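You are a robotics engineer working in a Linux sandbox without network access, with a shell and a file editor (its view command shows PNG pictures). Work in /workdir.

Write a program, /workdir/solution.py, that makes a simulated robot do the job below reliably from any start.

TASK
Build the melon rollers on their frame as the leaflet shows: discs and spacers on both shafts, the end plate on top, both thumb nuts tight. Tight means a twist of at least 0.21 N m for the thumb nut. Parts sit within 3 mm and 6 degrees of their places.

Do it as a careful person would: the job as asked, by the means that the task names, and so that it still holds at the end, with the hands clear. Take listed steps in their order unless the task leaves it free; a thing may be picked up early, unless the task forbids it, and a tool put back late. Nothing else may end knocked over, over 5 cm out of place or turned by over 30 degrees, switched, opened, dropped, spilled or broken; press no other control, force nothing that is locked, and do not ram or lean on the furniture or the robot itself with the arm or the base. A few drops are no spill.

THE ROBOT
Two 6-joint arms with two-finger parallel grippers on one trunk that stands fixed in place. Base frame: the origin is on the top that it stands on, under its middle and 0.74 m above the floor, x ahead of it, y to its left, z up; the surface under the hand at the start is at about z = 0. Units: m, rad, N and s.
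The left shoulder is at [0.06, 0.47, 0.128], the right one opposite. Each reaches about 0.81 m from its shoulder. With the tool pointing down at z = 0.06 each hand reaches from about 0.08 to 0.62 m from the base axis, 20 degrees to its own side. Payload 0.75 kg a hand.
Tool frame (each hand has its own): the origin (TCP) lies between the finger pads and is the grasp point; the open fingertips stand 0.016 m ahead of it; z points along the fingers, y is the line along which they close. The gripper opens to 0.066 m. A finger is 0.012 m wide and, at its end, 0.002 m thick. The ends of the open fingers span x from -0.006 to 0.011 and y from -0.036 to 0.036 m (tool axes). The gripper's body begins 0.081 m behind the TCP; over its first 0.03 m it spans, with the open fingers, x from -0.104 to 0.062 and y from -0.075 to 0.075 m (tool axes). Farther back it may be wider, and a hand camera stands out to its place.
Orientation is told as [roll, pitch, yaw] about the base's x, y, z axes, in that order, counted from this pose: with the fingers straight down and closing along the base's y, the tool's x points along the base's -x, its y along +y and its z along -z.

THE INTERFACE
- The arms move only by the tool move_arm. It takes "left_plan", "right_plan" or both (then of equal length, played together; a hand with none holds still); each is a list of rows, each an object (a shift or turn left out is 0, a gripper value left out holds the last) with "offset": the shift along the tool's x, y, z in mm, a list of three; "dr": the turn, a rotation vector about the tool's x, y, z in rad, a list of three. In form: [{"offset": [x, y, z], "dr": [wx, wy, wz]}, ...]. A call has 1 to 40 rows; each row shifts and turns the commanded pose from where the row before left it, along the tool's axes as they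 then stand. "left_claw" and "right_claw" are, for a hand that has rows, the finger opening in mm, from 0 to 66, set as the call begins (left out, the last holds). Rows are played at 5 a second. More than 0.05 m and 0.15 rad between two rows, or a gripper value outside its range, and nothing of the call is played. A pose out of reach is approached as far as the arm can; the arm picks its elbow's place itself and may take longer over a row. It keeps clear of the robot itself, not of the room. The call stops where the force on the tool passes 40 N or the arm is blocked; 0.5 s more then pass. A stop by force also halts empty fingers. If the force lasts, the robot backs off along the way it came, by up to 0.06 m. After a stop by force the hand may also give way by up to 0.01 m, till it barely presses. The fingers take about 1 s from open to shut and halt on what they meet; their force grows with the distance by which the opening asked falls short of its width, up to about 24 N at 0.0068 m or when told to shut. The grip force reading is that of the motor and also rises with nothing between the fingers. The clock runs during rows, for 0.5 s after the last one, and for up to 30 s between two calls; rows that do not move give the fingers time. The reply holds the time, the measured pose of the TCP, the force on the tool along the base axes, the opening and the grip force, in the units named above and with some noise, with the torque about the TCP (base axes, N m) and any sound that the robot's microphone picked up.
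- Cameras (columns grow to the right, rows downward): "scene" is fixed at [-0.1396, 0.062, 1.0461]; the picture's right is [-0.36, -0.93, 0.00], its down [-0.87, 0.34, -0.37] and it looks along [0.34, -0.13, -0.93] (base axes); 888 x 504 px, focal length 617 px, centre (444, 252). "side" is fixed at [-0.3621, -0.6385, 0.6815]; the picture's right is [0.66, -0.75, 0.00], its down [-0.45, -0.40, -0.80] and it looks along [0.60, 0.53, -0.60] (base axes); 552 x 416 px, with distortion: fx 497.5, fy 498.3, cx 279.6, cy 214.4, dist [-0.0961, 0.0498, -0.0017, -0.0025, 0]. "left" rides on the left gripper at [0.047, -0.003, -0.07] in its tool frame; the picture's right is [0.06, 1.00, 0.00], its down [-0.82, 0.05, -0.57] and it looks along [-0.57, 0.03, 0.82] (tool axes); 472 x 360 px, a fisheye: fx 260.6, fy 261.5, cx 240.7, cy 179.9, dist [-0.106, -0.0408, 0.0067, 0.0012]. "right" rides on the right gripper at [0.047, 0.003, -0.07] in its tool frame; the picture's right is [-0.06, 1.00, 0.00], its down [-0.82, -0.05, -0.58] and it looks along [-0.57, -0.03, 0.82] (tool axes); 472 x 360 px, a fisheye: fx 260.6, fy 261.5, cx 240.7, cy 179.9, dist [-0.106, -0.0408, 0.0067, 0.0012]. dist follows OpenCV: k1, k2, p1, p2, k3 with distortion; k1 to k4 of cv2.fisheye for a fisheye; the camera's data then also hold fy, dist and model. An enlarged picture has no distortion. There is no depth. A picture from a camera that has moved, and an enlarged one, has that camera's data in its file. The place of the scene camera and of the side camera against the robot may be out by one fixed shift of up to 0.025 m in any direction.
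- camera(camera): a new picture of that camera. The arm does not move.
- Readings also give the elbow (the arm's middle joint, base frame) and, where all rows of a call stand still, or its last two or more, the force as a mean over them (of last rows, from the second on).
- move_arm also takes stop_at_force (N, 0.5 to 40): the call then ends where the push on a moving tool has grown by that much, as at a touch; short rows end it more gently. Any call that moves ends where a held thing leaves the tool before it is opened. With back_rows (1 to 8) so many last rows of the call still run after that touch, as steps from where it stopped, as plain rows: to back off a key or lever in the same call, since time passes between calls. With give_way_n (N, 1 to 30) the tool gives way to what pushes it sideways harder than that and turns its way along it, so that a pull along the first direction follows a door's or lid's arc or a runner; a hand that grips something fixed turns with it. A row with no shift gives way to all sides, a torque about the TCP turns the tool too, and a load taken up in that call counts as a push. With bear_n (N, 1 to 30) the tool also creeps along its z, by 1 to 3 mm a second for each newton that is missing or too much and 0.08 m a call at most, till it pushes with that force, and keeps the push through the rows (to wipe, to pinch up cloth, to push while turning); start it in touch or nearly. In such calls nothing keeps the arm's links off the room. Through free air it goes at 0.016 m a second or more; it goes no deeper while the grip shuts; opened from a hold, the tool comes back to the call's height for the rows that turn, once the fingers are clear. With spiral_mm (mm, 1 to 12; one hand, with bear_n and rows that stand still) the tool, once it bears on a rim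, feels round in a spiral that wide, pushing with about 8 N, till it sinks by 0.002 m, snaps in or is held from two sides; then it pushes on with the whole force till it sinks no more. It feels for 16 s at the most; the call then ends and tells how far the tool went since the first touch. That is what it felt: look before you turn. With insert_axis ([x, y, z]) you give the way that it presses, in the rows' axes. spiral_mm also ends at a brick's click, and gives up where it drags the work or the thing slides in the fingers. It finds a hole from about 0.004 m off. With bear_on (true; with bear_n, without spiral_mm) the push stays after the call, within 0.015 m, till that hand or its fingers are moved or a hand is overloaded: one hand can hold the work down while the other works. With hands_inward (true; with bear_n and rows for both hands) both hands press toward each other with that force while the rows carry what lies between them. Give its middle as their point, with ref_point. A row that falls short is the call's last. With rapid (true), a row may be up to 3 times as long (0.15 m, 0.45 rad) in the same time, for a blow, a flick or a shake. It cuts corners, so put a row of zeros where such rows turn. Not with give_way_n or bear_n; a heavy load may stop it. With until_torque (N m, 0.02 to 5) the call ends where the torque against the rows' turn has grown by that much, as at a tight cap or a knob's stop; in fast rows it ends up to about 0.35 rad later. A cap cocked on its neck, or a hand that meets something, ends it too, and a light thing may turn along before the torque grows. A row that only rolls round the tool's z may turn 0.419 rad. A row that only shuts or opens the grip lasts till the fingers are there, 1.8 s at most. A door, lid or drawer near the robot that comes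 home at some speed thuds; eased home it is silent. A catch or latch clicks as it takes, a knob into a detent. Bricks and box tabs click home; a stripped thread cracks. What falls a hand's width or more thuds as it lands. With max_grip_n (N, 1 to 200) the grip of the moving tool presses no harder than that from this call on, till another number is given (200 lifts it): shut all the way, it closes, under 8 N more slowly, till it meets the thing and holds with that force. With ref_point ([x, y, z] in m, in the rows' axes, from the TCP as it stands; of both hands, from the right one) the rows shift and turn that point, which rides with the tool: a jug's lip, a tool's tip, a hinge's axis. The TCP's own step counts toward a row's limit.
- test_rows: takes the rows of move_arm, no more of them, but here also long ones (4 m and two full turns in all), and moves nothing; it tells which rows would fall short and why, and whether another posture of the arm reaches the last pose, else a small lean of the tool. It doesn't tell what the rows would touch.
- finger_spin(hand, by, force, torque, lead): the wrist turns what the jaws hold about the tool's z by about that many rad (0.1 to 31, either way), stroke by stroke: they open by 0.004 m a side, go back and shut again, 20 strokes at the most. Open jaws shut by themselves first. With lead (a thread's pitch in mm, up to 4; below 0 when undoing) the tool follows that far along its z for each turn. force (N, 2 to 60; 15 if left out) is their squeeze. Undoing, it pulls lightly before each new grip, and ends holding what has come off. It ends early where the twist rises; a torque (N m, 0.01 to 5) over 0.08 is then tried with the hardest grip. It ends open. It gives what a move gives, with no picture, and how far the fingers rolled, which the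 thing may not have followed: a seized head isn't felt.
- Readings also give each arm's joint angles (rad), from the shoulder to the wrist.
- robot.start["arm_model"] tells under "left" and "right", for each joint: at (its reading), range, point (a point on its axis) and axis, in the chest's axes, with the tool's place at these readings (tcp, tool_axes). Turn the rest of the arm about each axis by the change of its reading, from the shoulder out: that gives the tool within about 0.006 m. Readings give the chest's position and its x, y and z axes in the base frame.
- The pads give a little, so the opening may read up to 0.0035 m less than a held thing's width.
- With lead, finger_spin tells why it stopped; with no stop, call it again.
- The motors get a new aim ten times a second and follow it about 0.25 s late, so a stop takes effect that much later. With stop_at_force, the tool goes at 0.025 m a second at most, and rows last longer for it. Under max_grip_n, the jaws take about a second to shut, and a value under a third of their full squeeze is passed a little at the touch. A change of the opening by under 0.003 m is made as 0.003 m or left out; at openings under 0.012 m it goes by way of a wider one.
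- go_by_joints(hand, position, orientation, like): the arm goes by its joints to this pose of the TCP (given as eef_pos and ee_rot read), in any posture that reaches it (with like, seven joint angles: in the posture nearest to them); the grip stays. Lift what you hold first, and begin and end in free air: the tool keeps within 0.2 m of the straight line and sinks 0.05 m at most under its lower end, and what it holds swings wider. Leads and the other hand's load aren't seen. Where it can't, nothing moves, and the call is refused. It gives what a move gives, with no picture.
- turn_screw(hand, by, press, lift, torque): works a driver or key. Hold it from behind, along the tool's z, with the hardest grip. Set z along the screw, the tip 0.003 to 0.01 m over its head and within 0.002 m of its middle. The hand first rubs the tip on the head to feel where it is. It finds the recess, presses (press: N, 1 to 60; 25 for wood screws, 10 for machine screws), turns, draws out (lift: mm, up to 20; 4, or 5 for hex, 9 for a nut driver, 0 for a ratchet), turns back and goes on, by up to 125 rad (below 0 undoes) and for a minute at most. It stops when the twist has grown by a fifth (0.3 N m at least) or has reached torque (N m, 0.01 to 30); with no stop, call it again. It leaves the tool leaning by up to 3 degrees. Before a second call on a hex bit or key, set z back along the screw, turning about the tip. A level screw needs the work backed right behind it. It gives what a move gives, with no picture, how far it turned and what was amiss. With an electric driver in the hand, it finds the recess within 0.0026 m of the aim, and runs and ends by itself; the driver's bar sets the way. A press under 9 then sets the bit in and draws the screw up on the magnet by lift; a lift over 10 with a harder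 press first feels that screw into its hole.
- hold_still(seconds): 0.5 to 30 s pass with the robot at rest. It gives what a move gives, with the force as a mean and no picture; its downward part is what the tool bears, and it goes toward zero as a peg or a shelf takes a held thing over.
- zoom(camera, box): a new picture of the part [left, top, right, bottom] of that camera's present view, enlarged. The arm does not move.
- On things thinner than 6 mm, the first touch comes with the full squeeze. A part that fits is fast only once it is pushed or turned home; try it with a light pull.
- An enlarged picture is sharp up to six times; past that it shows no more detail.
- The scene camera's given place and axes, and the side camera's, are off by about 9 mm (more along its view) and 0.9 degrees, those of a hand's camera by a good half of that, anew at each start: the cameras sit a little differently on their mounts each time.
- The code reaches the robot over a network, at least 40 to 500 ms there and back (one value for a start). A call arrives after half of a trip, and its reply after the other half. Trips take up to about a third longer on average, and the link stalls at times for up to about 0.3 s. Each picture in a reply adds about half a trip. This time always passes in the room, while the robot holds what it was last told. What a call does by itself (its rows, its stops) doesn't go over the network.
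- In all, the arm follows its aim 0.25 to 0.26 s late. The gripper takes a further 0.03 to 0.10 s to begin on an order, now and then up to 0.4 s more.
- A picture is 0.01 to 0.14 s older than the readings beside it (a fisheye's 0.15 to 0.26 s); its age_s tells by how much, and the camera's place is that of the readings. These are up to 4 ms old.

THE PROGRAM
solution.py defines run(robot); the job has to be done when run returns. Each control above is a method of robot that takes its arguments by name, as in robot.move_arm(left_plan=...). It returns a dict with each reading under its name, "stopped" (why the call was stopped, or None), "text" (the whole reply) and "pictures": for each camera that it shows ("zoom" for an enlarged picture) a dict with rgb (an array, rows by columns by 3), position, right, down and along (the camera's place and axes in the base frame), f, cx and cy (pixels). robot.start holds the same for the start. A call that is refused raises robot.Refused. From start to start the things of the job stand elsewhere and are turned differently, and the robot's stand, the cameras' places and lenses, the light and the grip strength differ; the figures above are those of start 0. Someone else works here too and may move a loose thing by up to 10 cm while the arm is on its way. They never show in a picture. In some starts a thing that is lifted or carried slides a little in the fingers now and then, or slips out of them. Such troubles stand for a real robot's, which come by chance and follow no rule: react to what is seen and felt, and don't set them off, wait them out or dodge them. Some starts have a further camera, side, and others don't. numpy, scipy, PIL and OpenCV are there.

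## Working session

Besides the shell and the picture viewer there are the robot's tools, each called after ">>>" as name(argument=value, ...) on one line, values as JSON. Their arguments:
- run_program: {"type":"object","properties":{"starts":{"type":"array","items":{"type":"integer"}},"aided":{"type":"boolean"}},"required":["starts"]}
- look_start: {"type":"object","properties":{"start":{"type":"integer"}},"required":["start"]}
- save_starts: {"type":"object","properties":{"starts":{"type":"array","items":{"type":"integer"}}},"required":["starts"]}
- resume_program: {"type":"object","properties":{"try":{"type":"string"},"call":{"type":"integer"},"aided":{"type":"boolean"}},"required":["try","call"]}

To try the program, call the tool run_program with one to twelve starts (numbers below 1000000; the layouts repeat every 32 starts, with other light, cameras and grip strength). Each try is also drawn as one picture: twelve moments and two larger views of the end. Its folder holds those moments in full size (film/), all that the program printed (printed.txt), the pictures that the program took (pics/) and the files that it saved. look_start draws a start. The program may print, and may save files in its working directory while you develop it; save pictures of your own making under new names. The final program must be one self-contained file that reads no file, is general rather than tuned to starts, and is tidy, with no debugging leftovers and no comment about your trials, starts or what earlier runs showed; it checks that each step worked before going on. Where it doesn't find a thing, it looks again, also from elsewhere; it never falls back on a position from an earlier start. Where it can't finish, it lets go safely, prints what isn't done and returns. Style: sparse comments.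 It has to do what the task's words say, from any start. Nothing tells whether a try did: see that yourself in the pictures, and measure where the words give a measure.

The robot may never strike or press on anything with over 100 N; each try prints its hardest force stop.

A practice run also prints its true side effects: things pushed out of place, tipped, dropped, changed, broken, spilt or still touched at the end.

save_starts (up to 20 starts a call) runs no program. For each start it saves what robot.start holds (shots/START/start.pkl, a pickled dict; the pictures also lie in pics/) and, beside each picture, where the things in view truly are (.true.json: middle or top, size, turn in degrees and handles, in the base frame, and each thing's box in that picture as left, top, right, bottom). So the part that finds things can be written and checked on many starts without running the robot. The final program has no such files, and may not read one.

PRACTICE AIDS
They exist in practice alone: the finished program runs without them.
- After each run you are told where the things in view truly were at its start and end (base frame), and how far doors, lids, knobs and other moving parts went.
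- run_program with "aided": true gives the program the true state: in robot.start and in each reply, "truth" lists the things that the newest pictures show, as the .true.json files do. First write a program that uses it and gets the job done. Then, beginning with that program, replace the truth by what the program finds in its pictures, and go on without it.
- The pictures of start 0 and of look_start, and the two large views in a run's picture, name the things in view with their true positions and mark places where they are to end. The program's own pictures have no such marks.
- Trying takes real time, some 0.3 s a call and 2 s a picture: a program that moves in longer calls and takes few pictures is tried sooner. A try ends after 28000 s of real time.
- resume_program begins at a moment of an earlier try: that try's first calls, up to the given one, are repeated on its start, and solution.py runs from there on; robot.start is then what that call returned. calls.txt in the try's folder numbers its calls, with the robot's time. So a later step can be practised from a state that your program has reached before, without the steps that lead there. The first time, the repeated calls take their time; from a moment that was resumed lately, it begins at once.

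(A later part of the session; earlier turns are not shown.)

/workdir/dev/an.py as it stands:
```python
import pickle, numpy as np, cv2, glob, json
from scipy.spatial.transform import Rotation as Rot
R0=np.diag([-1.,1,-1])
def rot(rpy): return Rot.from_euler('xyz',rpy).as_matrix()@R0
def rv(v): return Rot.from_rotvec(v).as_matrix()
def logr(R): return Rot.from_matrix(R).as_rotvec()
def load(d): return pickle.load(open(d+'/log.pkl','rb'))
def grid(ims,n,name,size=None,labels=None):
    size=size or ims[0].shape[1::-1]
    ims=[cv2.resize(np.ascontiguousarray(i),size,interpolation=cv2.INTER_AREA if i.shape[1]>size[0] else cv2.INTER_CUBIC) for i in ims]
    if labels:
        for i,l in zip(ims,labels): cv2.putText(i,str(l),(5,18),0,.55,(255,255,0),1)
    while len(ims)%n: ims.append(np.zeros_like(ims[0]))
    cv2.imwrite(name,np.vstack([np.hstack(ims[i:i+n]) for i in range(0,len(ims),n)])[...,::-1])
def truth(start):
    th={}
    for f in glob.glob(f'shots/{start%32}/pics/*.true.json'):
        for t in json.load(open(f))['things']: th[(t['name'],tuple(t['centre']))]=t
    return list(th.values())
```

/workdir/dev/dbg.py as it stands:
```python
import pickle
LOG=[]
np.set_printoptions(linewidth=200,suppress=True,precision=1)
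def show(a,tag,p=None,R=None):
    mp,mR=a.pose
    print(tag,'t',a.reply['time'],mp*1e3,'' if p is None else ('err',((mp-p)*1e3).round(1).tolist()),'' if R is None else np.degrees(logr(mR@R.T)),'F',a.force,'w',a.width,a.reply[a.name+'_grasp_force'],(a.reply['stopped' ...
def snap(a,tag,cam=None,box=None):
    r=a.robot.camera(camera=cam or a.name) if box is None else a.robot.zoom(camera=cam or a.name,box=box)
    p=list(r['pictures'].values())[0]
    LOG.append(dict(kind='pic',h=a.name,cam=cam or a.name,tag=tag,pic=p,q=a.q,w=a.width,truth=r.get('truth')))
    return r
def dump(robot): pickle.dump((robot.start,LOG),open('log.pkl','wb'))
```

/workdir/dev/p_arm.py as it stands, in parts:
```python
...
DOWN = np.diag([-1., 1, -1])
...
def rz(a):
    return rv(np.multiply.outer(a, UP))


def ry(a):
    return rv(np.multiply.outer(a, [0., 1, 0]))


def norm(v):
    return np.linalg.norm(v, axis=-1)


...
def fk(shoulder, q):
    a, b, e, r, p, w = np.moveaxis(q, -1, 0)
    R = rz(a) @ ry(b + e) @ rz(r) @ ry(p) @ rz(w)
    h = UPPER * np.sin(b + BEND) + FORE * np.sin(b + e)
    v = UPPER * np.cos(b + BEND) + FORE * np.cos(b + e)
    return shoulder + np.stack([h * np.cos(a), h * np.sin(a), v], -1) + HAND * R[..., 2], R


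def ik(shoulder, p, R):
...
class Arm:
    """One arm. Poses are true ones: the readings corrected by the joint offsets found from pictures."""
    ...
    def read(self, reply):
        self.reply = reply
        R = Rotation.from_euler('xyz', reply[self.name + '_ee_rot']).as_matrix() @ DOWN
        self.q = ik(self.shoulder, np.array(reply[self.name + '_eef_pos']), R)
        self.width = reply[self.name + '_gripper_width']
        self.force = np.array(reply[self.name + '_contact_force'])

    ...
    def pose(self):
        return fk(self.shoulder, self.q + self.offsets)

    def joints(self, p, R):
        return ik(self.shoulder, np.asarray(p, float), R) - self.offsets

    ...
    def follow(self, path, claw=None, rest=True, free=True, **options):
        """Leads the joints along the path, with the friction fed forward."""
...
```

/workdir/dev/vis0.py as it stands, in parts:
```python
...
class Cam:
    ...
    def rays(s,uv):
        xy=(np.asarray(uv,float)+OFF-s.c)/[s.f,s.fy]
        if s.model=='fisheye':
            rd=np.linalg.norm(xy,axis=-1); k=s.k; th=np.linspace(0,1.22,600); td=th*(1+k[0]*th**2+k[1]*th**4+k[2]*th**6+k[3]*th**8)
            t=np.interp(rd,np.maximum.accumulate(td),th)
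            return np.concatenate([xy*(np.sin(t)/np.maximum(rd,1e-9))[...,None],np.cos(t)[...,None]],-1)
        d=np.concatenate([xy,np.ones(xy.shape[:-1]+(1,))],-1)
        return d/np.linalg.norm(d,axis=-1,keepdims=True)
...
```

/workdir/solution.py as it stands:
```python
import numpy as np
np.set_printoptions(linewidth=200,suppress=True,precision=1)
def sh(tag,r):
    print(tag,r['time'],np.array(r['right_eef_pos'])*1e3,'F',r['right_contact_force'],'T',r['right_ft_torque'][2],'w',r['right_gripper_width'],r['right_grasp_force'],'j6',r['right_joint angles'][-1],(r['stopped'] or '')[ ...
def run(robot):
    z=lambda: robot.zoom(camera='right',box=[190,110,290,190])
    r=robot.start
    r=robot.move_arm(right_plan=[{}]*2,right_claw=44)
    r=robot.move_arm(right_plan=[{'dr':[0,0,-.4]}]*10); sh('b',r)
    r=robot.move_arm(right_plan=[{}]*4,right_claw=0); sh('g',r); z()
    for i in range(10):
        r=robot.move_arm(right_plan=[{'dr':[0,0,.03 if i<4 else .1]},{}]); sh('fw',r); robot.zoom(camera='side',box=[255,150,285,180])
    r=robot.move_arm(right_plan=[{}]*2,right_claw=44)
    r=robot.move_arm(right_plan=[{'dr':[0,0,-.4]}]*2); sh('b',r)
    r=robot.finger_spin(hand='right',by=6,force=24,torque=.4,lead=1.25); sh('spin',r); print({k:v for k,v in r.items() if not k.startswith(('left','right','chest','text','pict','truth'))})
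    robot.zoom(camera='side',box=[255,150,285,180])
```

View /workdir/tmp/a.png

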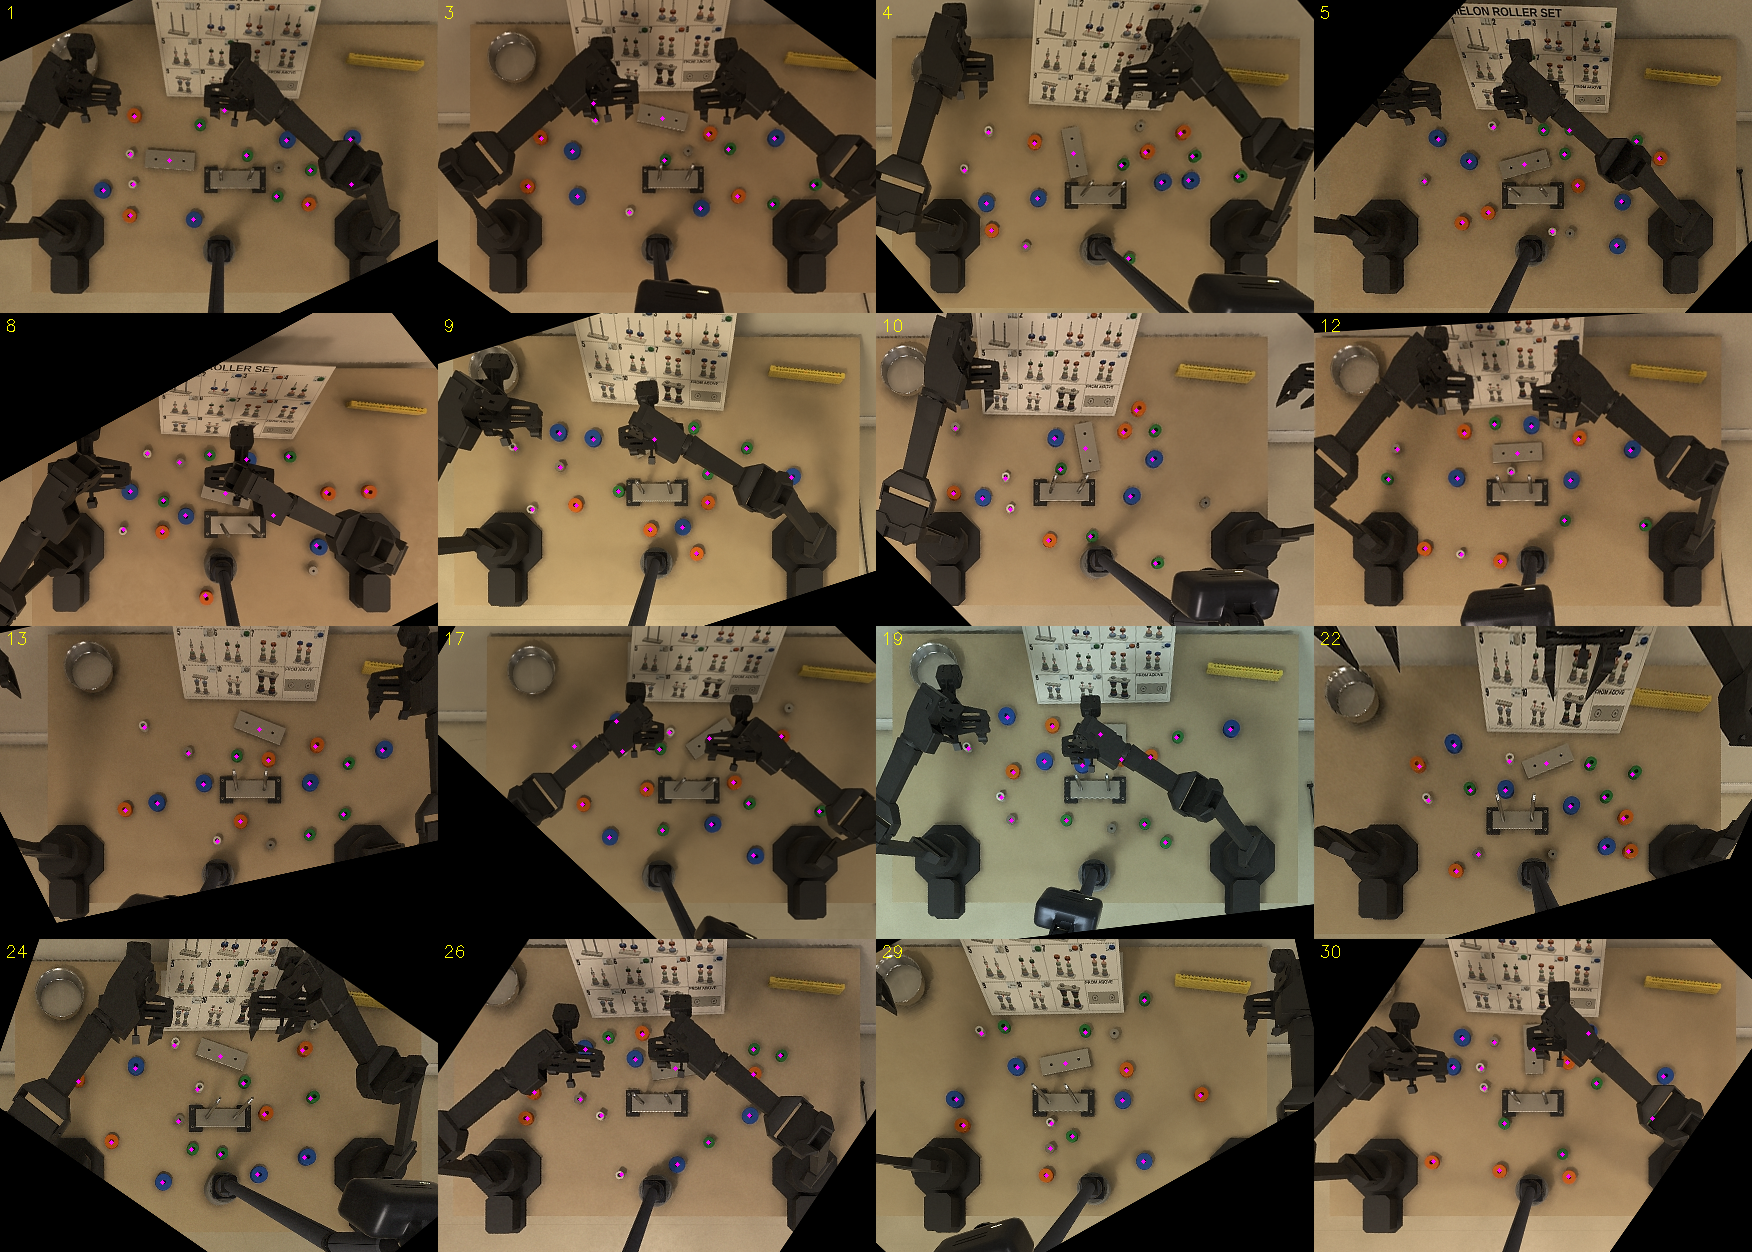

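```bash
cd /workdir; python3 - <<'EOF'
import pickle,numpy as np
P=[]
for st in range(32):
    s=pickle.load(open(f'shots/{st}/start.pkl','rb')); P.append(s['left_eef_pos']+s['right_eef_pos']+s['left_ee_rot']+s['right_ee_rot']+list(s['pictures']['scene']['position'])+[s['left_gripper_width']])
P=np.array(P); print(P.min(0).round(2)); print(P.max(0).round(2)); print({k:(v if k!='rgb' else v.shape) for k,v in s['pictures']['left'].items()}); print({k:(v if k!='rgb' else v.shape) for k,v in s['pictures']['scene'].items()})
print(set(pickle.load(open(f'shots/{st}/start.pkl','rb'))['pictures']['scene']['rgb'].shape for st in range(32)))
exec(open('dev/p_arm.py').read())
S=np.zeros(3)+[0,0,.128]
for r0,r1 in ((.14,.54),(.25,.54),(.14,.4)):
    q0,q1=ik(S,np.array([r0,0,.19]),DOWN),ik(S,np.array([r1,0,.19]),DOWN); print(q0.round(2),q1.round(2),fk(S,q0+np.linspace(0,1,7)[:,None]*(q1-q0))[0][:,2].round(3))
EOF
cat > dev/e7.py <<'EOF'
TOUR=[(0,.24,.24,0,0),(10,.42,.22,0,0),(35,.46,.21,35,0),(50,.47,.21,0,0),(62,.46,.21,-90,0),(65,.36,.26,90,0),(85,.30,.22,0,0),(112,.30,.22,10,20),(80,.27,.21,-150,0),(40,.33,.21,-90,-20),(45,.28,.21,150,0),(30,.36,.22,60,20)]
def sweep(a,q):
    d=q-a.q; n=int(max(abs(d[[0,3,5]]).max()/.13+abs(d[0])*2,norm(fk(a.shoulder,q)[0]-a.pose[0])/.04))+2
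    s=np.r_[.4,np.arange(1,n),n-.4,n][:,None]/n
    return a.follow(a.q+s*d)
def run(robot):
    arms=[Arm(robot,'left'),Arm(robot,'right')]
    for a in arms:
        sg=-np.sign(a.shoulder[1]); sweep(a,a.joints(a.shoulder*[1,1,0]+[.22,0,.25],DOWN)); show(a,'park')
    snap(a,'scene',cam='scene'); H,W=LOG[-1]['pic']['rgb'].shape[:2]
    for i in range(3):
        for j in range(2): snap(a,'tile',cam='scene',box=[int(i*.3*W),int(j*.45*H),int((i*.3+.4)*W),int((j*.45+.55)*H)])
    for a in arms:
        sg=-np.sign(a.shoulder[1])
        for k,(an,r,z,w,t) in enumerate(TOUR):
            an,w,t=np.radians([sg*an,sg*w,t]); p=a.shoulder*[1,1,0]+[r*np.cos(an),r*np.sin(an),z]; R=rz(an-w)@ry(-t)@DOWN
            ok=sweep(a,a.joints(p,R)); snap(a,'tour')
            if not ok or norm(a.pose[0]-p)>.006: show(a,str(k),p,R)
            if k in (0,1): snap(a,'fingers',box=[110,90,370,250])
        sweep(a,a.joints(a.shoulder*[1,1,0]+[.22,0,.25],DOWN))
    dump(robot)
EOF
cat dev/p_arm.py dev/dbg.py dev/e7.py > solution.py
```

```text
[ 0.25  0.1   0.23  0.28 -0.47  0.2   0.    0.   -0.   -0.01  0.   -0.
 -0.22 -0.28  0.63  0.07]
[ 0.4   0.47  0.35  0.4  -0.    0.3   0.01  0.01  0.    0.    0.01  0.
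  0.32  0.31  1.39  0.07]
{'position': array([0.2858, 0.2518, 0.2979]), 'right': array([-0.0595,  0.9983,  0.0066]), 'down': array([0.8208, 0.0451, 0.5694]), 'along': array([ 0.5681,  0.0392, -0.8221]), 'f': 260.6, 'cx': 240.7, 'cy': 179.9, 'fy': 261.5, 'dist': array([-0.106 , -0.0408,  0.0067,  0.0012]), 'model': 'fisheye', 'age_s': 0.173, 'rgb': (360, 472, 3)}
{'position': array([-0.0215,  0.1023,  1.0021]), 'right': array([-0.4956, -0.8686,  0.    ]), 'down': array([-0.8182,  0.4668, -0.3357]), 'along': array([ 0.2916, -0.1664, -0.942 ]), 'f': 618.8, 'cx': 444.0, 'cy': 252.0, 'age_s': 0.089, 'rgb': (504, 888, 3)}
{(504, 888, 3)}
[ 0.   -0.75  2.31  0.    1.57  0.  ] [0.   0.79 0.48 0.   1.88 0.  ] [0.19  0.237 0.266 0.274 0.263 0.234 0.19 ]
[ 0.   -0.35  2.06  0.    1.43  0.  ] [0.   0.79 0.48 0.   1.88 0.  ] [0.19  0.216 0.23  0.235 0.229 0.213 0.19 ]
[ 0.   -0.75  2.31  0.    1.57  0.  ] [0.   0.14 1.52 0.   1.48 0.  ] [0.19  0.206 0.216 0.219 0.216 0.206 0.19 ]
```

>>> run_program(starts=[8,19,22,5,27,4])

```text
start 8: the program ran to its end; ended at 134 s after 63 calls; force stops 0; side effects: none; picture: runs/015_start8/film.png
truly, at the start (base frame, m): large disc middle [0.33, -0.09, 0.009], turned 30.0 degrees; large disc middle [0.23, 0.284, 0.009], turned -177.0 degrees; medium disc middle [0.23, -0.473, 0.009], turned -44.0 degrees; medium disc middle [0.102, 0.181, 0.009], turned 62.0 degrees; small disc middle [0.199, 0.177, 0.009], turned 16.0 degrees; small disc middle [0.151, -0.176, 0.009], turned 149.0 degrees; spacer sleeve middle [0.351, 0.228, 0.01], turned -150.0 degrees; spacer sleeve middle [0.108, 0.305, 0.01], turned -6.0 degrees; small disc middle [0.341, -0.224, 0.009], turned -34.0 degrees; small disc middle [0.346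, 0.031, 0.009], turned -48.0 degrees; medium disc middle [-0.105, 0.042, 0.009], turned 155.0 degrees; medium disc middle [0.225, -0.344, 0.009], turned 167.0 degrees; large disc middle [0.153, 0.106, 0.009], turned -80.0 degrees; large disc middle [0.056, -0.314, 0.009], turned -19.0 degrees; end plate middle [0.222, -0.022, 0.006], turned 76.0 degrees; thumb nut middle [0.322, 0.125, 0.009], turned 77.0 degrees
truly, at the end (base frame, m): large disc middle [0.33, -0.09, 0.009], turned 30.0 degrees; large disc middle [0.23, 0.284, 0.009], turned -177.0 degrees; medium disc middle [0.23, -0.473, 0.009], turned -44.0 degrees; medium disc middle [0.102, 0.181, 0.009], turned 62.0 degrees; small disc middle [0.199, 0.177, 0.009], turned 16.0 degrees; small disc middle [0.151, -0.176, 0.009], turned 149.0 degrees; spacer sleeve middle [0.351, 0.228, 0.01], turned -150.0 degrees; spacer sleeve middle [0.108, 0.305, 0.01], turned -6.0 degrees; small disc middle [0.341, -0.224, 0.009], turned -34.0 degrees; small disc middle [0.346, 0.031, 0.009], turned -48.0 degrees; medium disc middle [-0.105, 0.042, 0.009], turned 155.0 degrees; medium disc middle [0.225, -0.344, 0.009], turned 167.0 degrees; large disc middle [0.153, 0.106, 0.009], turned -80.0 degrees; large disc middle [0.056, -0.314, 0.009], turned -19.0 degrees; end plate middle [0.222, -0.022, 0.006], turned 76.0 degrees; thumb nut middle [0.322, 0.125, 0.009], turned 77.0 degrees
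park t 3.1 [280.8 469.9 248.5]   F [ 3.1 -0.9  1.7] w 0.0661 0.0  
park t 7.2 [ 281.6 -467.4  247.3]   F [9.5 0.9 6.9] w 0.0661 0.0

start 19: the program ran to its end; ended at 132 s after 63 calls; force stops 0; side effects: none; picture: runs/015_start19/film.png
truly, at the start (base frame, m): large disc middle [0.354, 0.04, 0.009], turned 154.0 degrees; large disc middle [0.508, 0.28, 0.009], turned 79.0 degrees; medium disc middle [0.38, -0.178, 0.009], turned -69.0 degrees; medium disc middle [0.478, 0.136, 0.009], turned 63.0 degrees; small disc middle [0.177, 0.091, 0.009], turned 123.0 degrees; small disc middle [0.107, -0.225, 0.009], turned 130.0 degrees; spacer sleeve middle [0.408, 0.405, 0.01], turned -27.0 degrees; spacer sleeve middle [0.251, 0.299, 0.01], turned 99.0 degrees; small disc middle [0.166, -0.159, 0.009], turned -110.0 degrees; small disc middle [0.442, -0.263, 0.009], turned 91.0 degrees; medium disc middle [0.331, 0.261, 0.009], turned -69.0 degrees; medium disc middle [0.372, -0.085, 0.009], turned -52.0 degrees; large disc middle [0.365, 0.161, 0.009], turned 25.0 degrees; large disc middle [0.469, -0.433, 0.009], turned 122.0 degrees; end plate middle [0.454, -0.02, 0.006], turned 90.0 degrees; thumb nut middle [0.177, 0.266, 0.009], turned 52.0 degrees
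truly, at the end (base frame, m): large disc middle [0.354, 0.04, 0.009], turned 154.0 degrees; large disc middle [0.508, 0.28, 0.009], turned 79.0 degrees; medium disc middle [0.38, -0.178, 0.009], turned -69.0 degrees; medium disc middle [0.478, 0.136, 0.009], turned 63.0 degrees; small disc middle [0.177, 0.091, 0.009], turned 123.0 degrees; small disc middle [0.107, -0.225, 0.009], turned 130.0 degrees; spacer sleeve middle [0.408, 0.405, 0.01], turned -27.0 degrees; spacer sleeve middle [0.251, 0.299, 0.01], turned 99.0 degrees; small disc middle [0.166, -0.159, 0.009], turned -110.0 degrees; small disc middle [0.442, -0.263, 0.009], turned 91.0 degrees; medium disc middle [0.331, 0.261, 0.009], turned -69.0 degrees; medium disc middle [0.372, -0.085, 0.009], turned -52.0 degrees; large disc middle [0.365, 0.161, 0.009], turned 25.0 degrees; large disc middle [0.469, -0.433, 0.009], turned 122.0 degrees; end plate middle [0.454, -0.02, 0.006], turned 90.0 degrees; thumb nut middle [0.177, 0.266, 0.009], turned 52.0 degrees
park t 3.0 [281.1 468.2 248.3]   F [ 6.1 -0.5  5.3] w 0.066 0.0  
park t 7.2 [ 280.7 -469.   247.3]   F [ 2.6  0.8 -0.1] w 0.066 0.0

start 22: the program ran to its end; ended at 140 s after 63 calls; force stops 0; side effects: none; picture: runs/015_start22/film.png
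truly, at the start (base frame, m): large disc middle [0.222, -0.12, 0.009], turned -68.0 degrees; large disc middle [0.273, 0.086, 0.009], turned -18.0 degrees; medium disc middle [0.184, -0.29, 0.009], turned 170.0 degrees; medium disc middle [0.35, 0.363, 0.009], turned 160.0 degrees; small disc middle [0.275, 0.2, 0.009], turned 71.0 degrees; small disc middle [0.25, -0.23, 0.009], turned 173.0 degrees; spacer sleeve middle [0.367, 0.074, 0.01], turned 179.0 degrees; spacer sleeve middle [0.243, 0.333, 0.01], turned 34.0 degrees; small disc middle [0.326, -0.32, 0.009], turned -14.0 degrees; small disc middle [0.354, -0.18, 0.009], turned -151.0 degrees; medium disc middle [0.016, 0.243, 0.009], turned -99.0 degrees; medium disc middle [0.077, -0.305, 0.009], turned -4.0 degrees; large disc middle [0.417, 0.251, 0.009], turned 61.0 degrees; large disc middle [0.092, -0.231, 0.009], turned -74.0 degrees; end plate middle [0.361, -0.045, 0.006], turned -68.0 degrees; thumb nut middle [0.068, 0.175, 0.009], turned 142.0 degrees
truly, at the end (base frame, m): large disc middle [0.222, -0.12, 0.009], turned -68.0 degrees; large disc middle [0.273, 0.086, 0.009], turned -18.0 degrees; medium disc middle [0.184, -0.29, 0.009], turned 170.0 degrees; medium disc middle [0.35, 0.363, 0.009], turned 160.0 degrees; small disc middle [0.275, 0.2, 0.009], turned 71.0 degrees; small disc middle [0.25, -0.23, 0.009], turned 173.0 degrees; spacer sleeve middle [0.367, 0.074, 0.01], turned 179.0 degrees; spacer sleeve middle [0.243, 0.333, 0.01], turned 34.0 degrees; small disc middle [0.326, -0.32, 0.009], turned -14.0 degrees; small disc middle [0.354, -0.18, 0.009], turned -151.0 degrees; medium disc middle [0.016, 0.243, 0.009], turned -99.0 degrees; medium disc middle [0.077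, -0.305, 0.009], turned -4.0 degrees; large disc middle [0.417, 0.251, 0.009], turned 61.0 degrees; large disc middle [0.092, -0.231, 0.009], turned -74.0 degrees; end plate middle [0.361, -0.045, 0.006], turned -68.0 degrees; thumb nut middle [0.068, 0.175, 0.009], turned 142.0 degrees
park t 3.1 [279.1 469.6 248.8]   F [ 0.3 -0.1 -1.6] w 0.0659 0.0  
park t 7.3 [ 280.  -469.7  248.8]   F [2.4 1.3 1.2] w 0.0659 0.0

start 5: the program ran to its end; ended at 140 s after 63 calls; force stops 0; side effects: none; picture: runs/015_start5/film.png
truly, at the start (base frame, m): large disc middle [0.014, -0.269, 0.009], turned 5.0 degrees; large disc middle [0.355, 0.301, 0.009], turned 28.0 degrees; medium disc middle [0.292, -0.404, 0.009], turned 27.0 degrees; medium disc middle [0.119, 0.142, 0.009], turned 131.0 degrees; small disc middle [0.306, -0.102, 0.009], turned -52.0 degrees; small disc middle [0.347, -0.331, 0.009], turned 146.0 degrees; spacer sleeve middle [0.393, 0.127, 0.01], turned 18.0 degrees; spacer sleeve middle [0.06, -0.062, 0.01], turned 143.0 degrees; small disc middle [0.383, -0.035, 0.009], turned 124.0 degrees; small disc middle [0.384, -0.118, 0.009], turned 105.0 degrees; medium disc middle [0.087, 0.224, 0.009], turned 13.0 degrees; medium disc middle [0.205, -0.144, 0.009], turned -116.0 degrees; large disc middle [0.282, 0.202, 0.009], turned 157.0 degrees; large disc middle [0.154, -0.285, 0.009], turned -98.0 degrees; end plate middle [0.273, 0.026, 0.006], turned -75.0 degrees; thumb nut middle [0.219, 0.345, 0.009], turned 9.0 degrees
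truly, at the end (base frame, m): large disc middle [0.014, -0.269, 0.009], turned 5.0 degrees; large disc middle [0.355, 0.301, 0.009], turned 28.0 degrees; medium disc middle [0.292, -0.404, 0.009], turned 27.0 degrees; medium disc middle [0.119, 0.142, 0.009], turned 131.0 degrees; small disc middle [0.306, -0.102, 0.009], turned -52.0 degrees; small disc middle [0.347, -0.331, 0.009], turned 146.0 degrees; spacer sleeve middle [0.393, 0.127, 0.01], turned 18.0 degrees; spacer sleeve middle [0.06, -0.062, 0.01], turned 143.0 degrees; small disc middle [0.383, -0.035, 0.009], turned 124.0 degrees; small disc middle [0.384, -0.118, 0.009], turned 105.0 degrees; medium disc middle [0.087, 0.224, 0.009], turned 13.0 degrees; medium disc middle [0.205, -0.144, 0.009], turned -116.0 degrees; large disc middle [0.282, 0.202, 0.009], turned 157.0 degrees; large disc middle [0.154, -0.285, 0.009], turned -98.0 degrees; end plate middle [0.273, 0.026, 0.006], turned -75.0 degrees; thumb nut middle [0.219, 0.345, 0.009], turned 9.0 degrees
park t 3.1 [280.7 470.2 248.4]   F [ 4.  -1.7  4.5] w 0.0659 0.1  
park t 7.3 [ 281.7 -469.2  248.4]   F [ 4.9 -0.5  1.6] w 0.0659 0.1

start 27: the program ran to its end; ended at 131 s after 63 calls; force stops 0; side effects: none; picture: runs/015_start27/film.png
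truly, at the start (base frame, m): large disc middle [0.122, -0.171, 0.009], turned 19.0 degrees; large disc middle [0.285, 0.188, 0.009], turned -111.0 degrees; medium disc middle [0.264, -0.33, 0.009], turned -111.0 degrees; medium disc middle [0.07, 0.161, 0.009], turned 7.0 degrees; small disc middle [0.353, 0.275, 0.009], turned 147.0 degrees; small disc middle [0.595, -0.206, 0.009], turned -14.0 degrees; spacer sleeve middle [0.504, 0.36, 0.01], turned -155.0 degrees; spacer sleeve middle [0.512, 0.262, 0.01], turned -113.0 degrees; small disc middle [0.418, -0.157, 0.009], turned 123.0 degrees; small disc middle [0.404, -0.269, 0.009], turned 105.0 degrees; medium disc middle [0.194, 0.256, 0.009], turned 163.0 degrees; medium disc middle [0.192, -0.043, 0.009], turned -115.0 degrees; large disc middle [0.442, 0.143, 0.009], turned 42.0 degrees; large disc middle [0.373, -0.458, 0.009], turned -81.0 degrees; end plate middle [0.403, -0.001, 0.006], turned -90.0 degrees; thumb nut middle [0.338, 0.381, 0.009], turned -130.0 degrees
truly, at the end (base frame, m): large disc middle [0.122, -0.171, 0.009], turned 19.0 degrees; large disc middle [0.285, 0.188, 0.009], turned -111.0 degrees; medium disc middle [0.264, -0.33, 0.009], turned -111.0 degrees; medium disc middle [0.07, 0.161, 0.009], turned 7.0 degrees; small disc middle [0.353, 0.275, 0.009], turned 147.0 degrees; small disc middle [0.595, -0.206, 0.009], turned -14.0 degrees; spacer sleeve middle [0.504, 0.36, 0.01], turned -155.0 degrees; spacer sleeve middle [0.512, 0.262, 0.01], turned -113.0 degrees; small disc middle [0.418, -0.157, 0.009], turned 123.0 degrees; small disc middle [0.404, -0.269, 0.009], turned 105.0 degrees; medium disc middle [0.194, 0.256, 0.009], turned 163.0 degrees; medium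 disc middle [0.192, -0.043, 0.009], turned -115.0 degrees; large disc middle [0.442, 0.143, 0.009], turned 42.0 degrees; large disc middle [0.373, -0.458, 0.009], turned -81.0 degrees; end plate middle [0.403, -0.001, 0.006], turned -90.0 degrees; thumb nut middle [0.338, 0.381, 0.009], turned -130.0 degrees
park t 3.0 [280.7 469.2 248.8]   F [ 4.1 -0.2  4.3] w 0.066 0.0  
park t 7.0 [ 281.1 -469.5  247.2]   F [ 1.2 -1.2 -2.4] w 0.066 0.1

start 4: the program ran to its end; ended at 132 s after 63 calls; force stops 0; side effects: none; picture: runs/015_start4/film.png
truly, at the start (base frame, m): large disc middle [0.216, -0.213, 0.009], turned -123.0 degrees; large disc middle [0.148, 0.347, 0.009], turned -12.0 degrees; medium disc middle [0.372, -0.275, 0.009], turned 168.0 degrees; medium disc middle [0.062, 0.329, 0.009], turned 30.0 degrees; small disc middle [0.272, -0.087, 0.009], turned -128.0 degrees; small disc middle [0.298, -0.314, 0.009], turned 170.0 degrees; spacer sleeve middle [0.375, 0.339, 0.01], turned 86.0 degrees; spacer sleeve middle [0.256, 0.417, 0.01], turned -136.0 degrees; small disc middle [-0.028, -0.107, 0.009], turned 14.0 degrees; small disc middle [0.234, -0.458, 0.009], turned -25.0 degrees; medium disc middle [0.341, 0.194, 0.009], turned -117.0 degrees; medium disc middle [0.312, -0.163, 0.009], turned 165.0 degrees; large disc middle [0.164, 0.182, 0.009], turned -57.0 degrees; large disc middle [0.221, -0.301, 0.009], turned 48.0 degrees; end plate middle [0.31, 0.068, 0.006], turned -169.0 degrees; thumb nut middle [0.011, 0.221, 0.009], turned 86.0 degrees
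truly, at the end (base frame, m): large disc middle [0.216, -0.213, 0.009], turned -123.0 degrees; large disc middle [0.148, 0.347, 0.009], turned -12.0 degrees; medium disc middle [0.372, -0.275, 0.009], turned 168.0 degrees; medium disc middle [0.062, 0.329, 0.009], turned 30.0 degrees; small disc middle [0.272, -0.087, 0.009], turned -128.0 degrees; small disc middle [0.298, -0.314, 0.009], turned 170.0 degrees; spacer sleeve middle [0.375, 0.339, 0.01], turned 86.0 degrees; spacer sleeve middle [0.256, 0.417, 0.01], turned -136.0 degrees; small disc middle [-0.028, -0.107, 0.009], turned 14.0 degrees; small disc middle [0.234, -0.458, 0.009], turned -25.0 degrees; medium disc middle [0.341, 0.194, 0.009], turned -117.0 degrees; medium disc middle [0.312, -0.163, 0.009], turned 165.0 degrees; large disc middle [0.164, 0.182, 0.009], turned -57.0 degrees; large disc middle [0.221, -0.301, 0.009], turned 48.0 degrees; end plate middle [0.31, 0.068, 0.006], turned -169.0 degrees; thumb nut middle [0.011, 0.221, 0.009], turned 86.0 degrees
park t 2.5 [279.8 469.6 248.8]   F [ 6.  -0.8  1.6] w 0.066 0.0  
park t 6.4 [ 279.  -468.1  249.8]   F [1.7 0.8 0.8] w 0.066 0.0
```

```bash
cd /workdir; python3 - <<'EOF'
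import sys; sys.path.insert(0,'dev')
from an import *
s,L=load('runs/015_start8'); print([(l['tag'],l['pic']['rgb'].shape,round(l['pic']['f'])) for l in L[:11]])
T=[l for l in L if l['tag']=='tour'][12:]
F=[]
for st in (8,19,22,5):
    s,L2=load(f'runs/015_start{st}'); F+=[l for l in L2 if l['tag']=='fingers'][::2]
grid([l['pic']['rgb'] for l in T+F],5,'tmp/a.png',(354,270))
EOF
```

```text
[('scene', (504, 888, 3), 532), ('tile', (504, 888, 3), 968), ('tile', (504, 888, 3), 965), ('tile', (504, 888, 3), 968), ('tile', (504, 888, 3), 965), ('tile', (504, 888, 3), 968), ('tile', (504, 888, 3), 965), ('tour', (360, 472, 3), 261), ('fingers', (472, 472, 3), 387), ('tour', (360, 472, 3), 261), ('fingers', (472, 472, 3), 387)]
```

View /workdir/tmp/a.png

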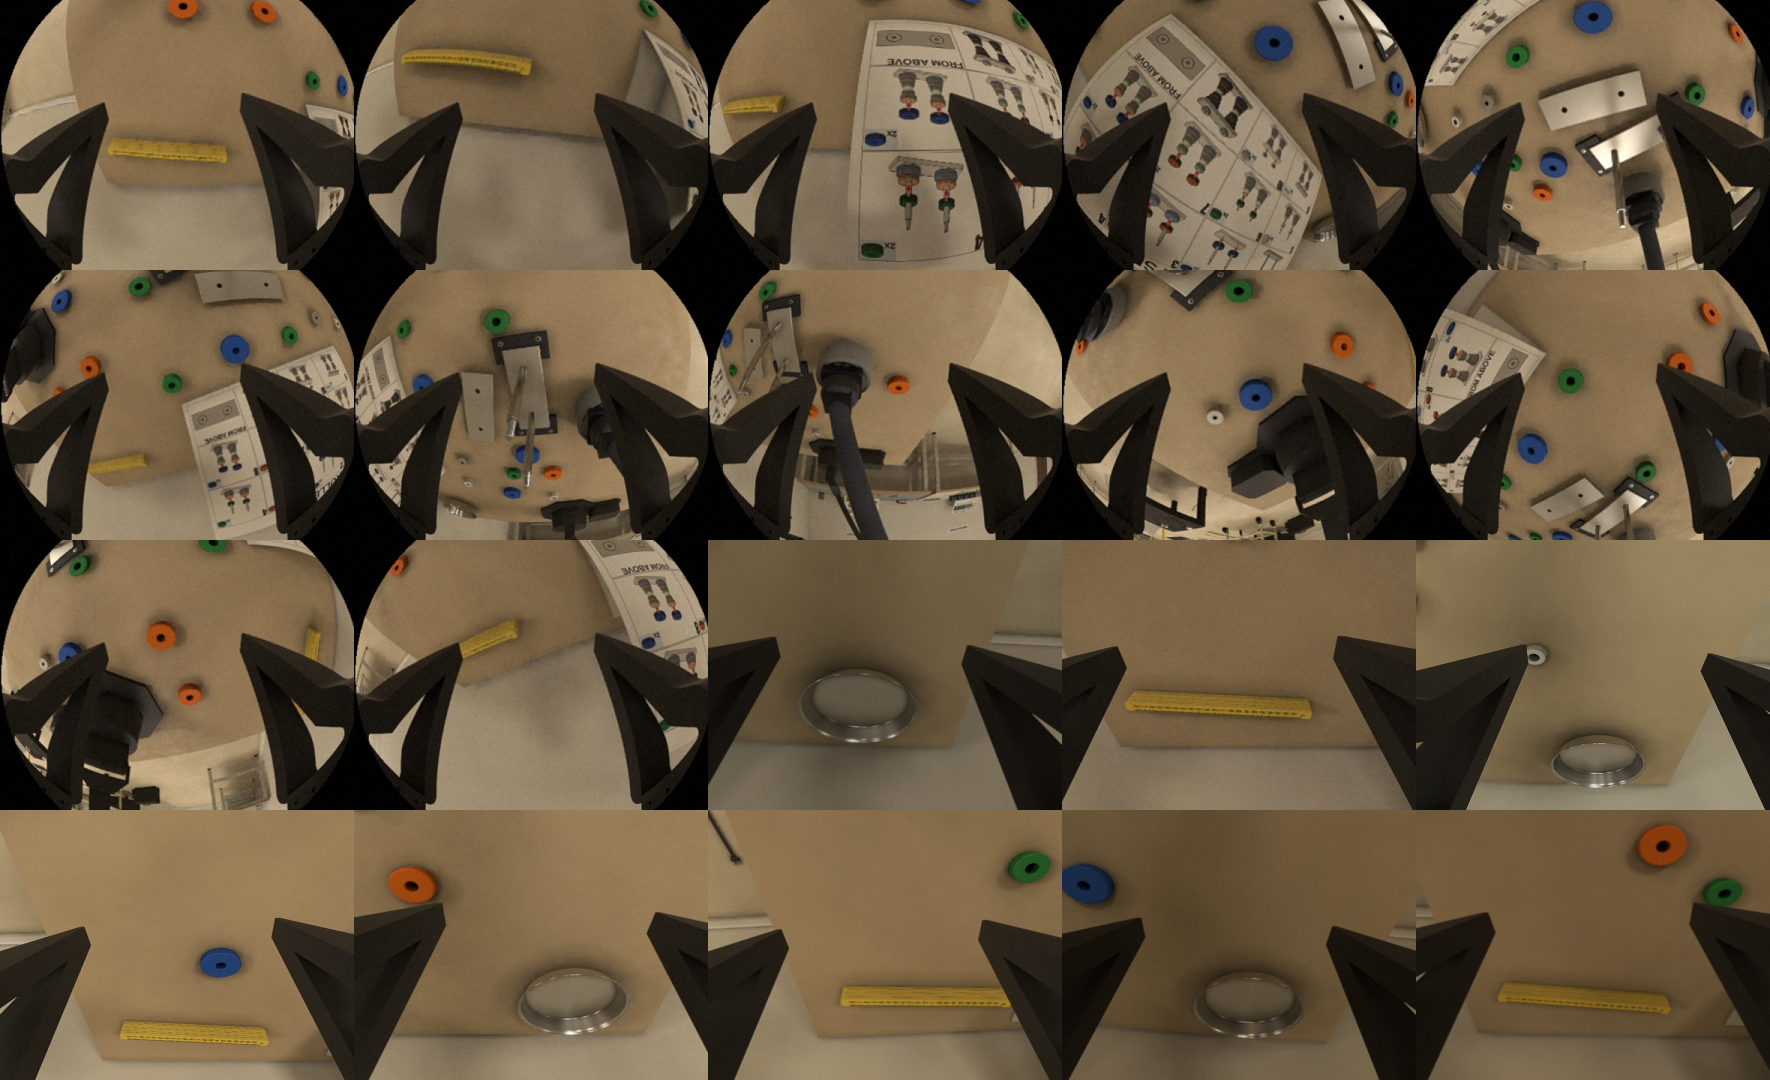

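```bash
cd /workdir; python3 - <<'EOF'
import sys; sys.path.insert(0,'dev')
from vis0 import *
for d in ('008','009','010'):
    s,L=load(f'runs/{d}_start0'); print(d,[(i,l['tag'],round(l['pic']['f']),round(l['pic']['cx']),round(l['pic']['cy'])) for i,l in enumerate(L) if l['cam']=='right'][:22])
c=Cam(s['pictures']['right'])
for b in ([90,0,390,230],[190,0,290,80],[170,90,310,200],[110,90,370,250]):
    r=c.rays(np.array([[b[0],b[1]],[b[2],b[1]],[b[0],b[3]],[b[2],b[3]],[(b[0]+b[2])/2,(b[1]+b[3])/2]])-.5); xy=r[:,:2]/r[:,2:]; lo,hi=xy.min(0),xy.max(0); f=472/(hi-lo).max(); print(b,f,236-f*(lo+hi)/2, 236-f*xy[4])
EOF
```

```text
008 [(0, 'hover', 261, 241, 180), (1, 'full', 110, 236, 236), (2, 'down', 338, 238, 317), (3, 'grip', 338, 238, 317), (4, 'lift', 338, 238, 317), (5, 'over', 261, 241, 180), (6, 'overz', 888, 239, 836), (7, 'above', 338, 238, 317), (9, 'in', 338, 238, 317), (11, 'rel', 261, 241, 180)]
009 [(0, 'down', 338, 238, 317), (1, 'lift', 338, 238, 317), (2, 'above', 338, 238, 317), (5, 'rel', 261, 241, 180), (6, 'down', 338, 238, 317), (7, 'lift', 338, 238, 317), (8, 'above', 338, 238, 317), (11, 'rel', 261, 241, 180), (12, 'down', 338, 238, 317), (13, 'lift', 338, 238, 317), (14, 'above', 338, 238, 317), (17, 'rel', 261, 241, 180)]
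010 [(0, 'pl', 261, 241, 180), (1, 'pl', 200, 239, 354), (2, 'down', 200, 239, 354), (3, 'lift', 200, 239, 354), (4, 'above', 200, 239, 354), (5, 'hole', 888, 239, 836), (8, 'rel', 261, 241, 180), (9, 'nut', 200, 239, 354), (10, 'down', 200, 239, 354), (11, 'lift', 801, 238, 355), (12, 'over', 888, 239, 836), (13, 'above', 801, 238, 355)]
[90, 0, 390, 230] 200.11460479938629 [238.77885633 354.54231838] [236.55275119 287.07155239]
[190, 0, 290, 80] 900.0427938788515 [239.52077825 847.22389166] [238.80283915 794.23950519]
[170, 90, 310, 200] 800.838703565428 [238.5442875  355.22258536] [238.16819834 343.72812769]
[110, 90, 370, 250] 387.1652321534021 [237.70755173 255.88351999] [237.04062715 250.66678832]
```

```bash
cd /workdir; python3 - <<'EOF'
import sys; sys.path.insert(0,'dev')
from vis0 import *
ims=[]
for d,idx in (('008',(2,4,6)),('009',(7,13)),('010',(1,4,5,9,12))):
    s,L=load(f'runs/{d}_start0'); L=[l for l in L if l['cam']=='right' or 1]; ims+=[L[i]['pic']['rgb'] for i in idx]
grid(ims[:3]+ims[4:5]+ims[6:],4,'tmp/a.png',(472,472))
EOF
```

```text
(no output)
```

View /workdir/tmp/a.png

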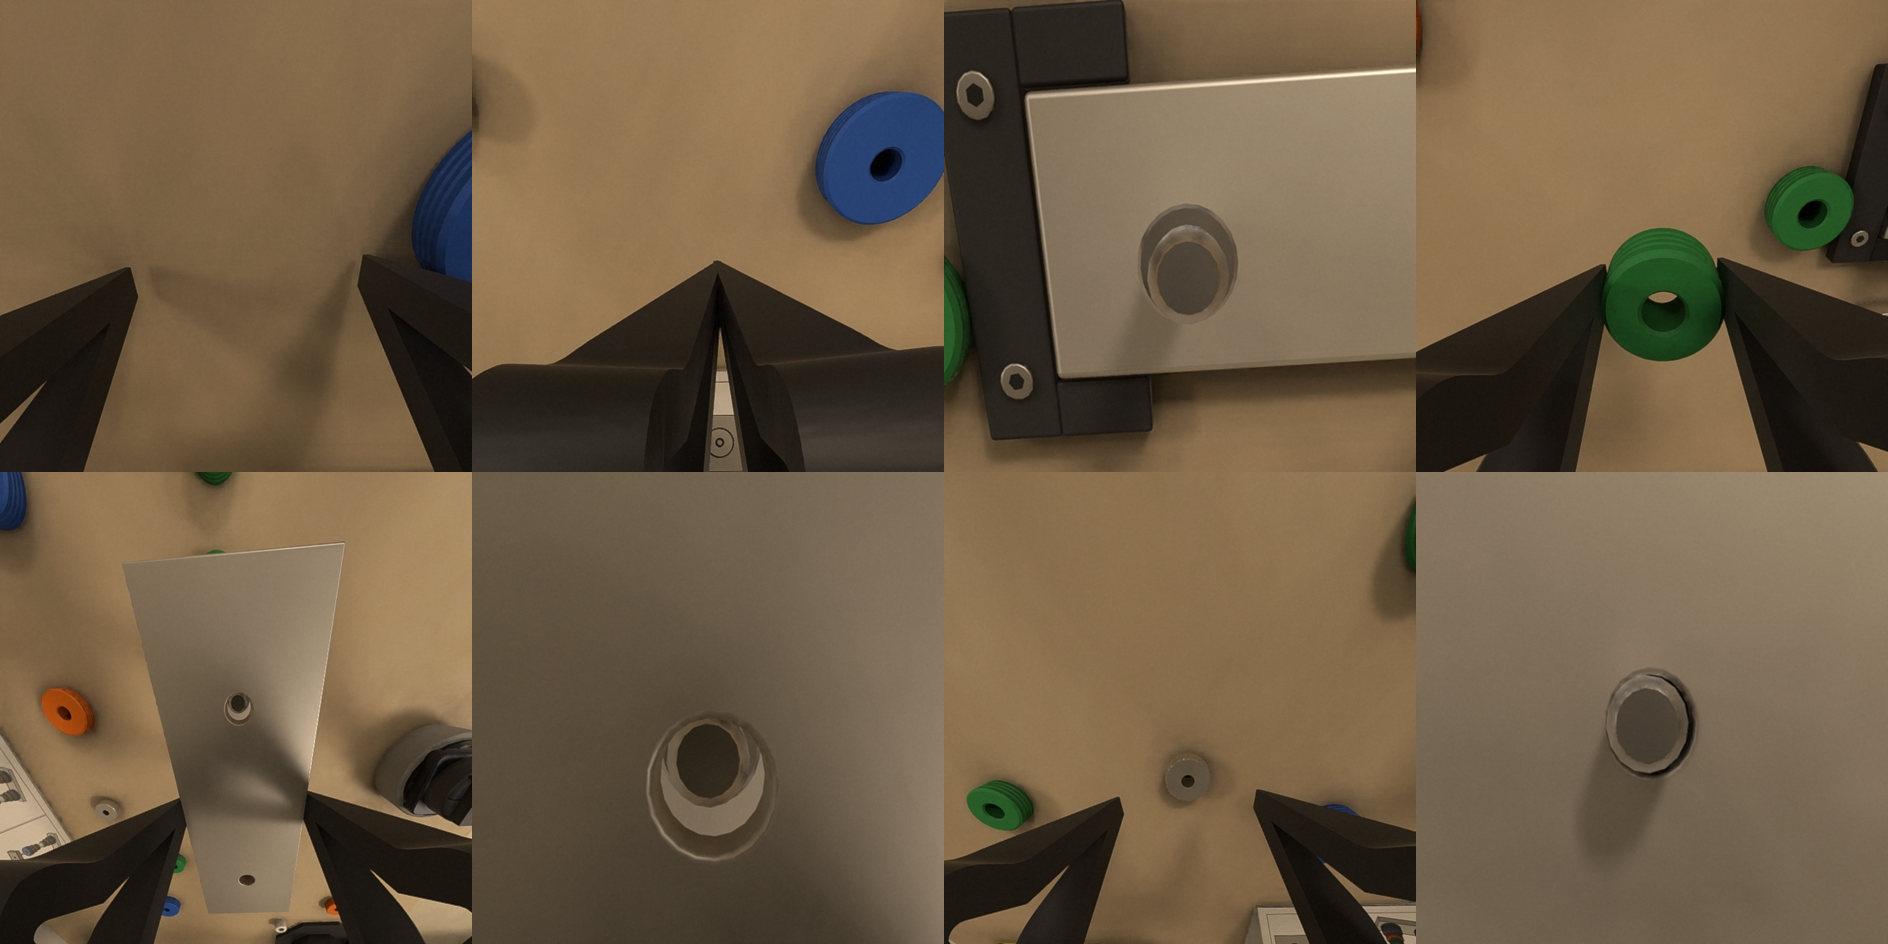

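```bash
cd /workdir; python3 - <<'EOF'
s=open('dev/e7.py').read()
s='TOUR=[(0,.24,.24,-90,0),(85,.27,.21,-140,0),(52,.47,.21,-110,0),(40,.30,.21,-60,-20),(50,.22,.11,-30,0),(15,.32,.21,0,0),(85,.30,.24,0,-15),(112,.30,.22,10,15),(75,.22,.11,50,0),(50,.46,.21,20,0),(60,.30,.21,100,15),(55,.44,.24,140,0)]\n'+s.split('\n',1)[1]
s=s.replace("snap(a,'tour')","snap(a,'tour',box=[90,0,390,230])").replace("            if k in (0,1): snap(a,'fingers',box=[110,90,370,250])\n","").replace("; show(a,'park')","")
s=s.replace("snap(a,'scene',cam='scene'); H,W=LOG[-1]['pic']['rgb'].shape[:2]","H,W=robot.start['pictures']['scene']['rgb'].shape[:2]").replace("range(3)","range(2)").replace("i*.3*W","i*.45*W").replace("i*.3+.4","i*.45+.55")
open('dev/e7.py','w').write(s)
EOF
cat dev/p_arm.py dev/dbg.py dev/e7.py > solution.py
```

```text
(no output)
```

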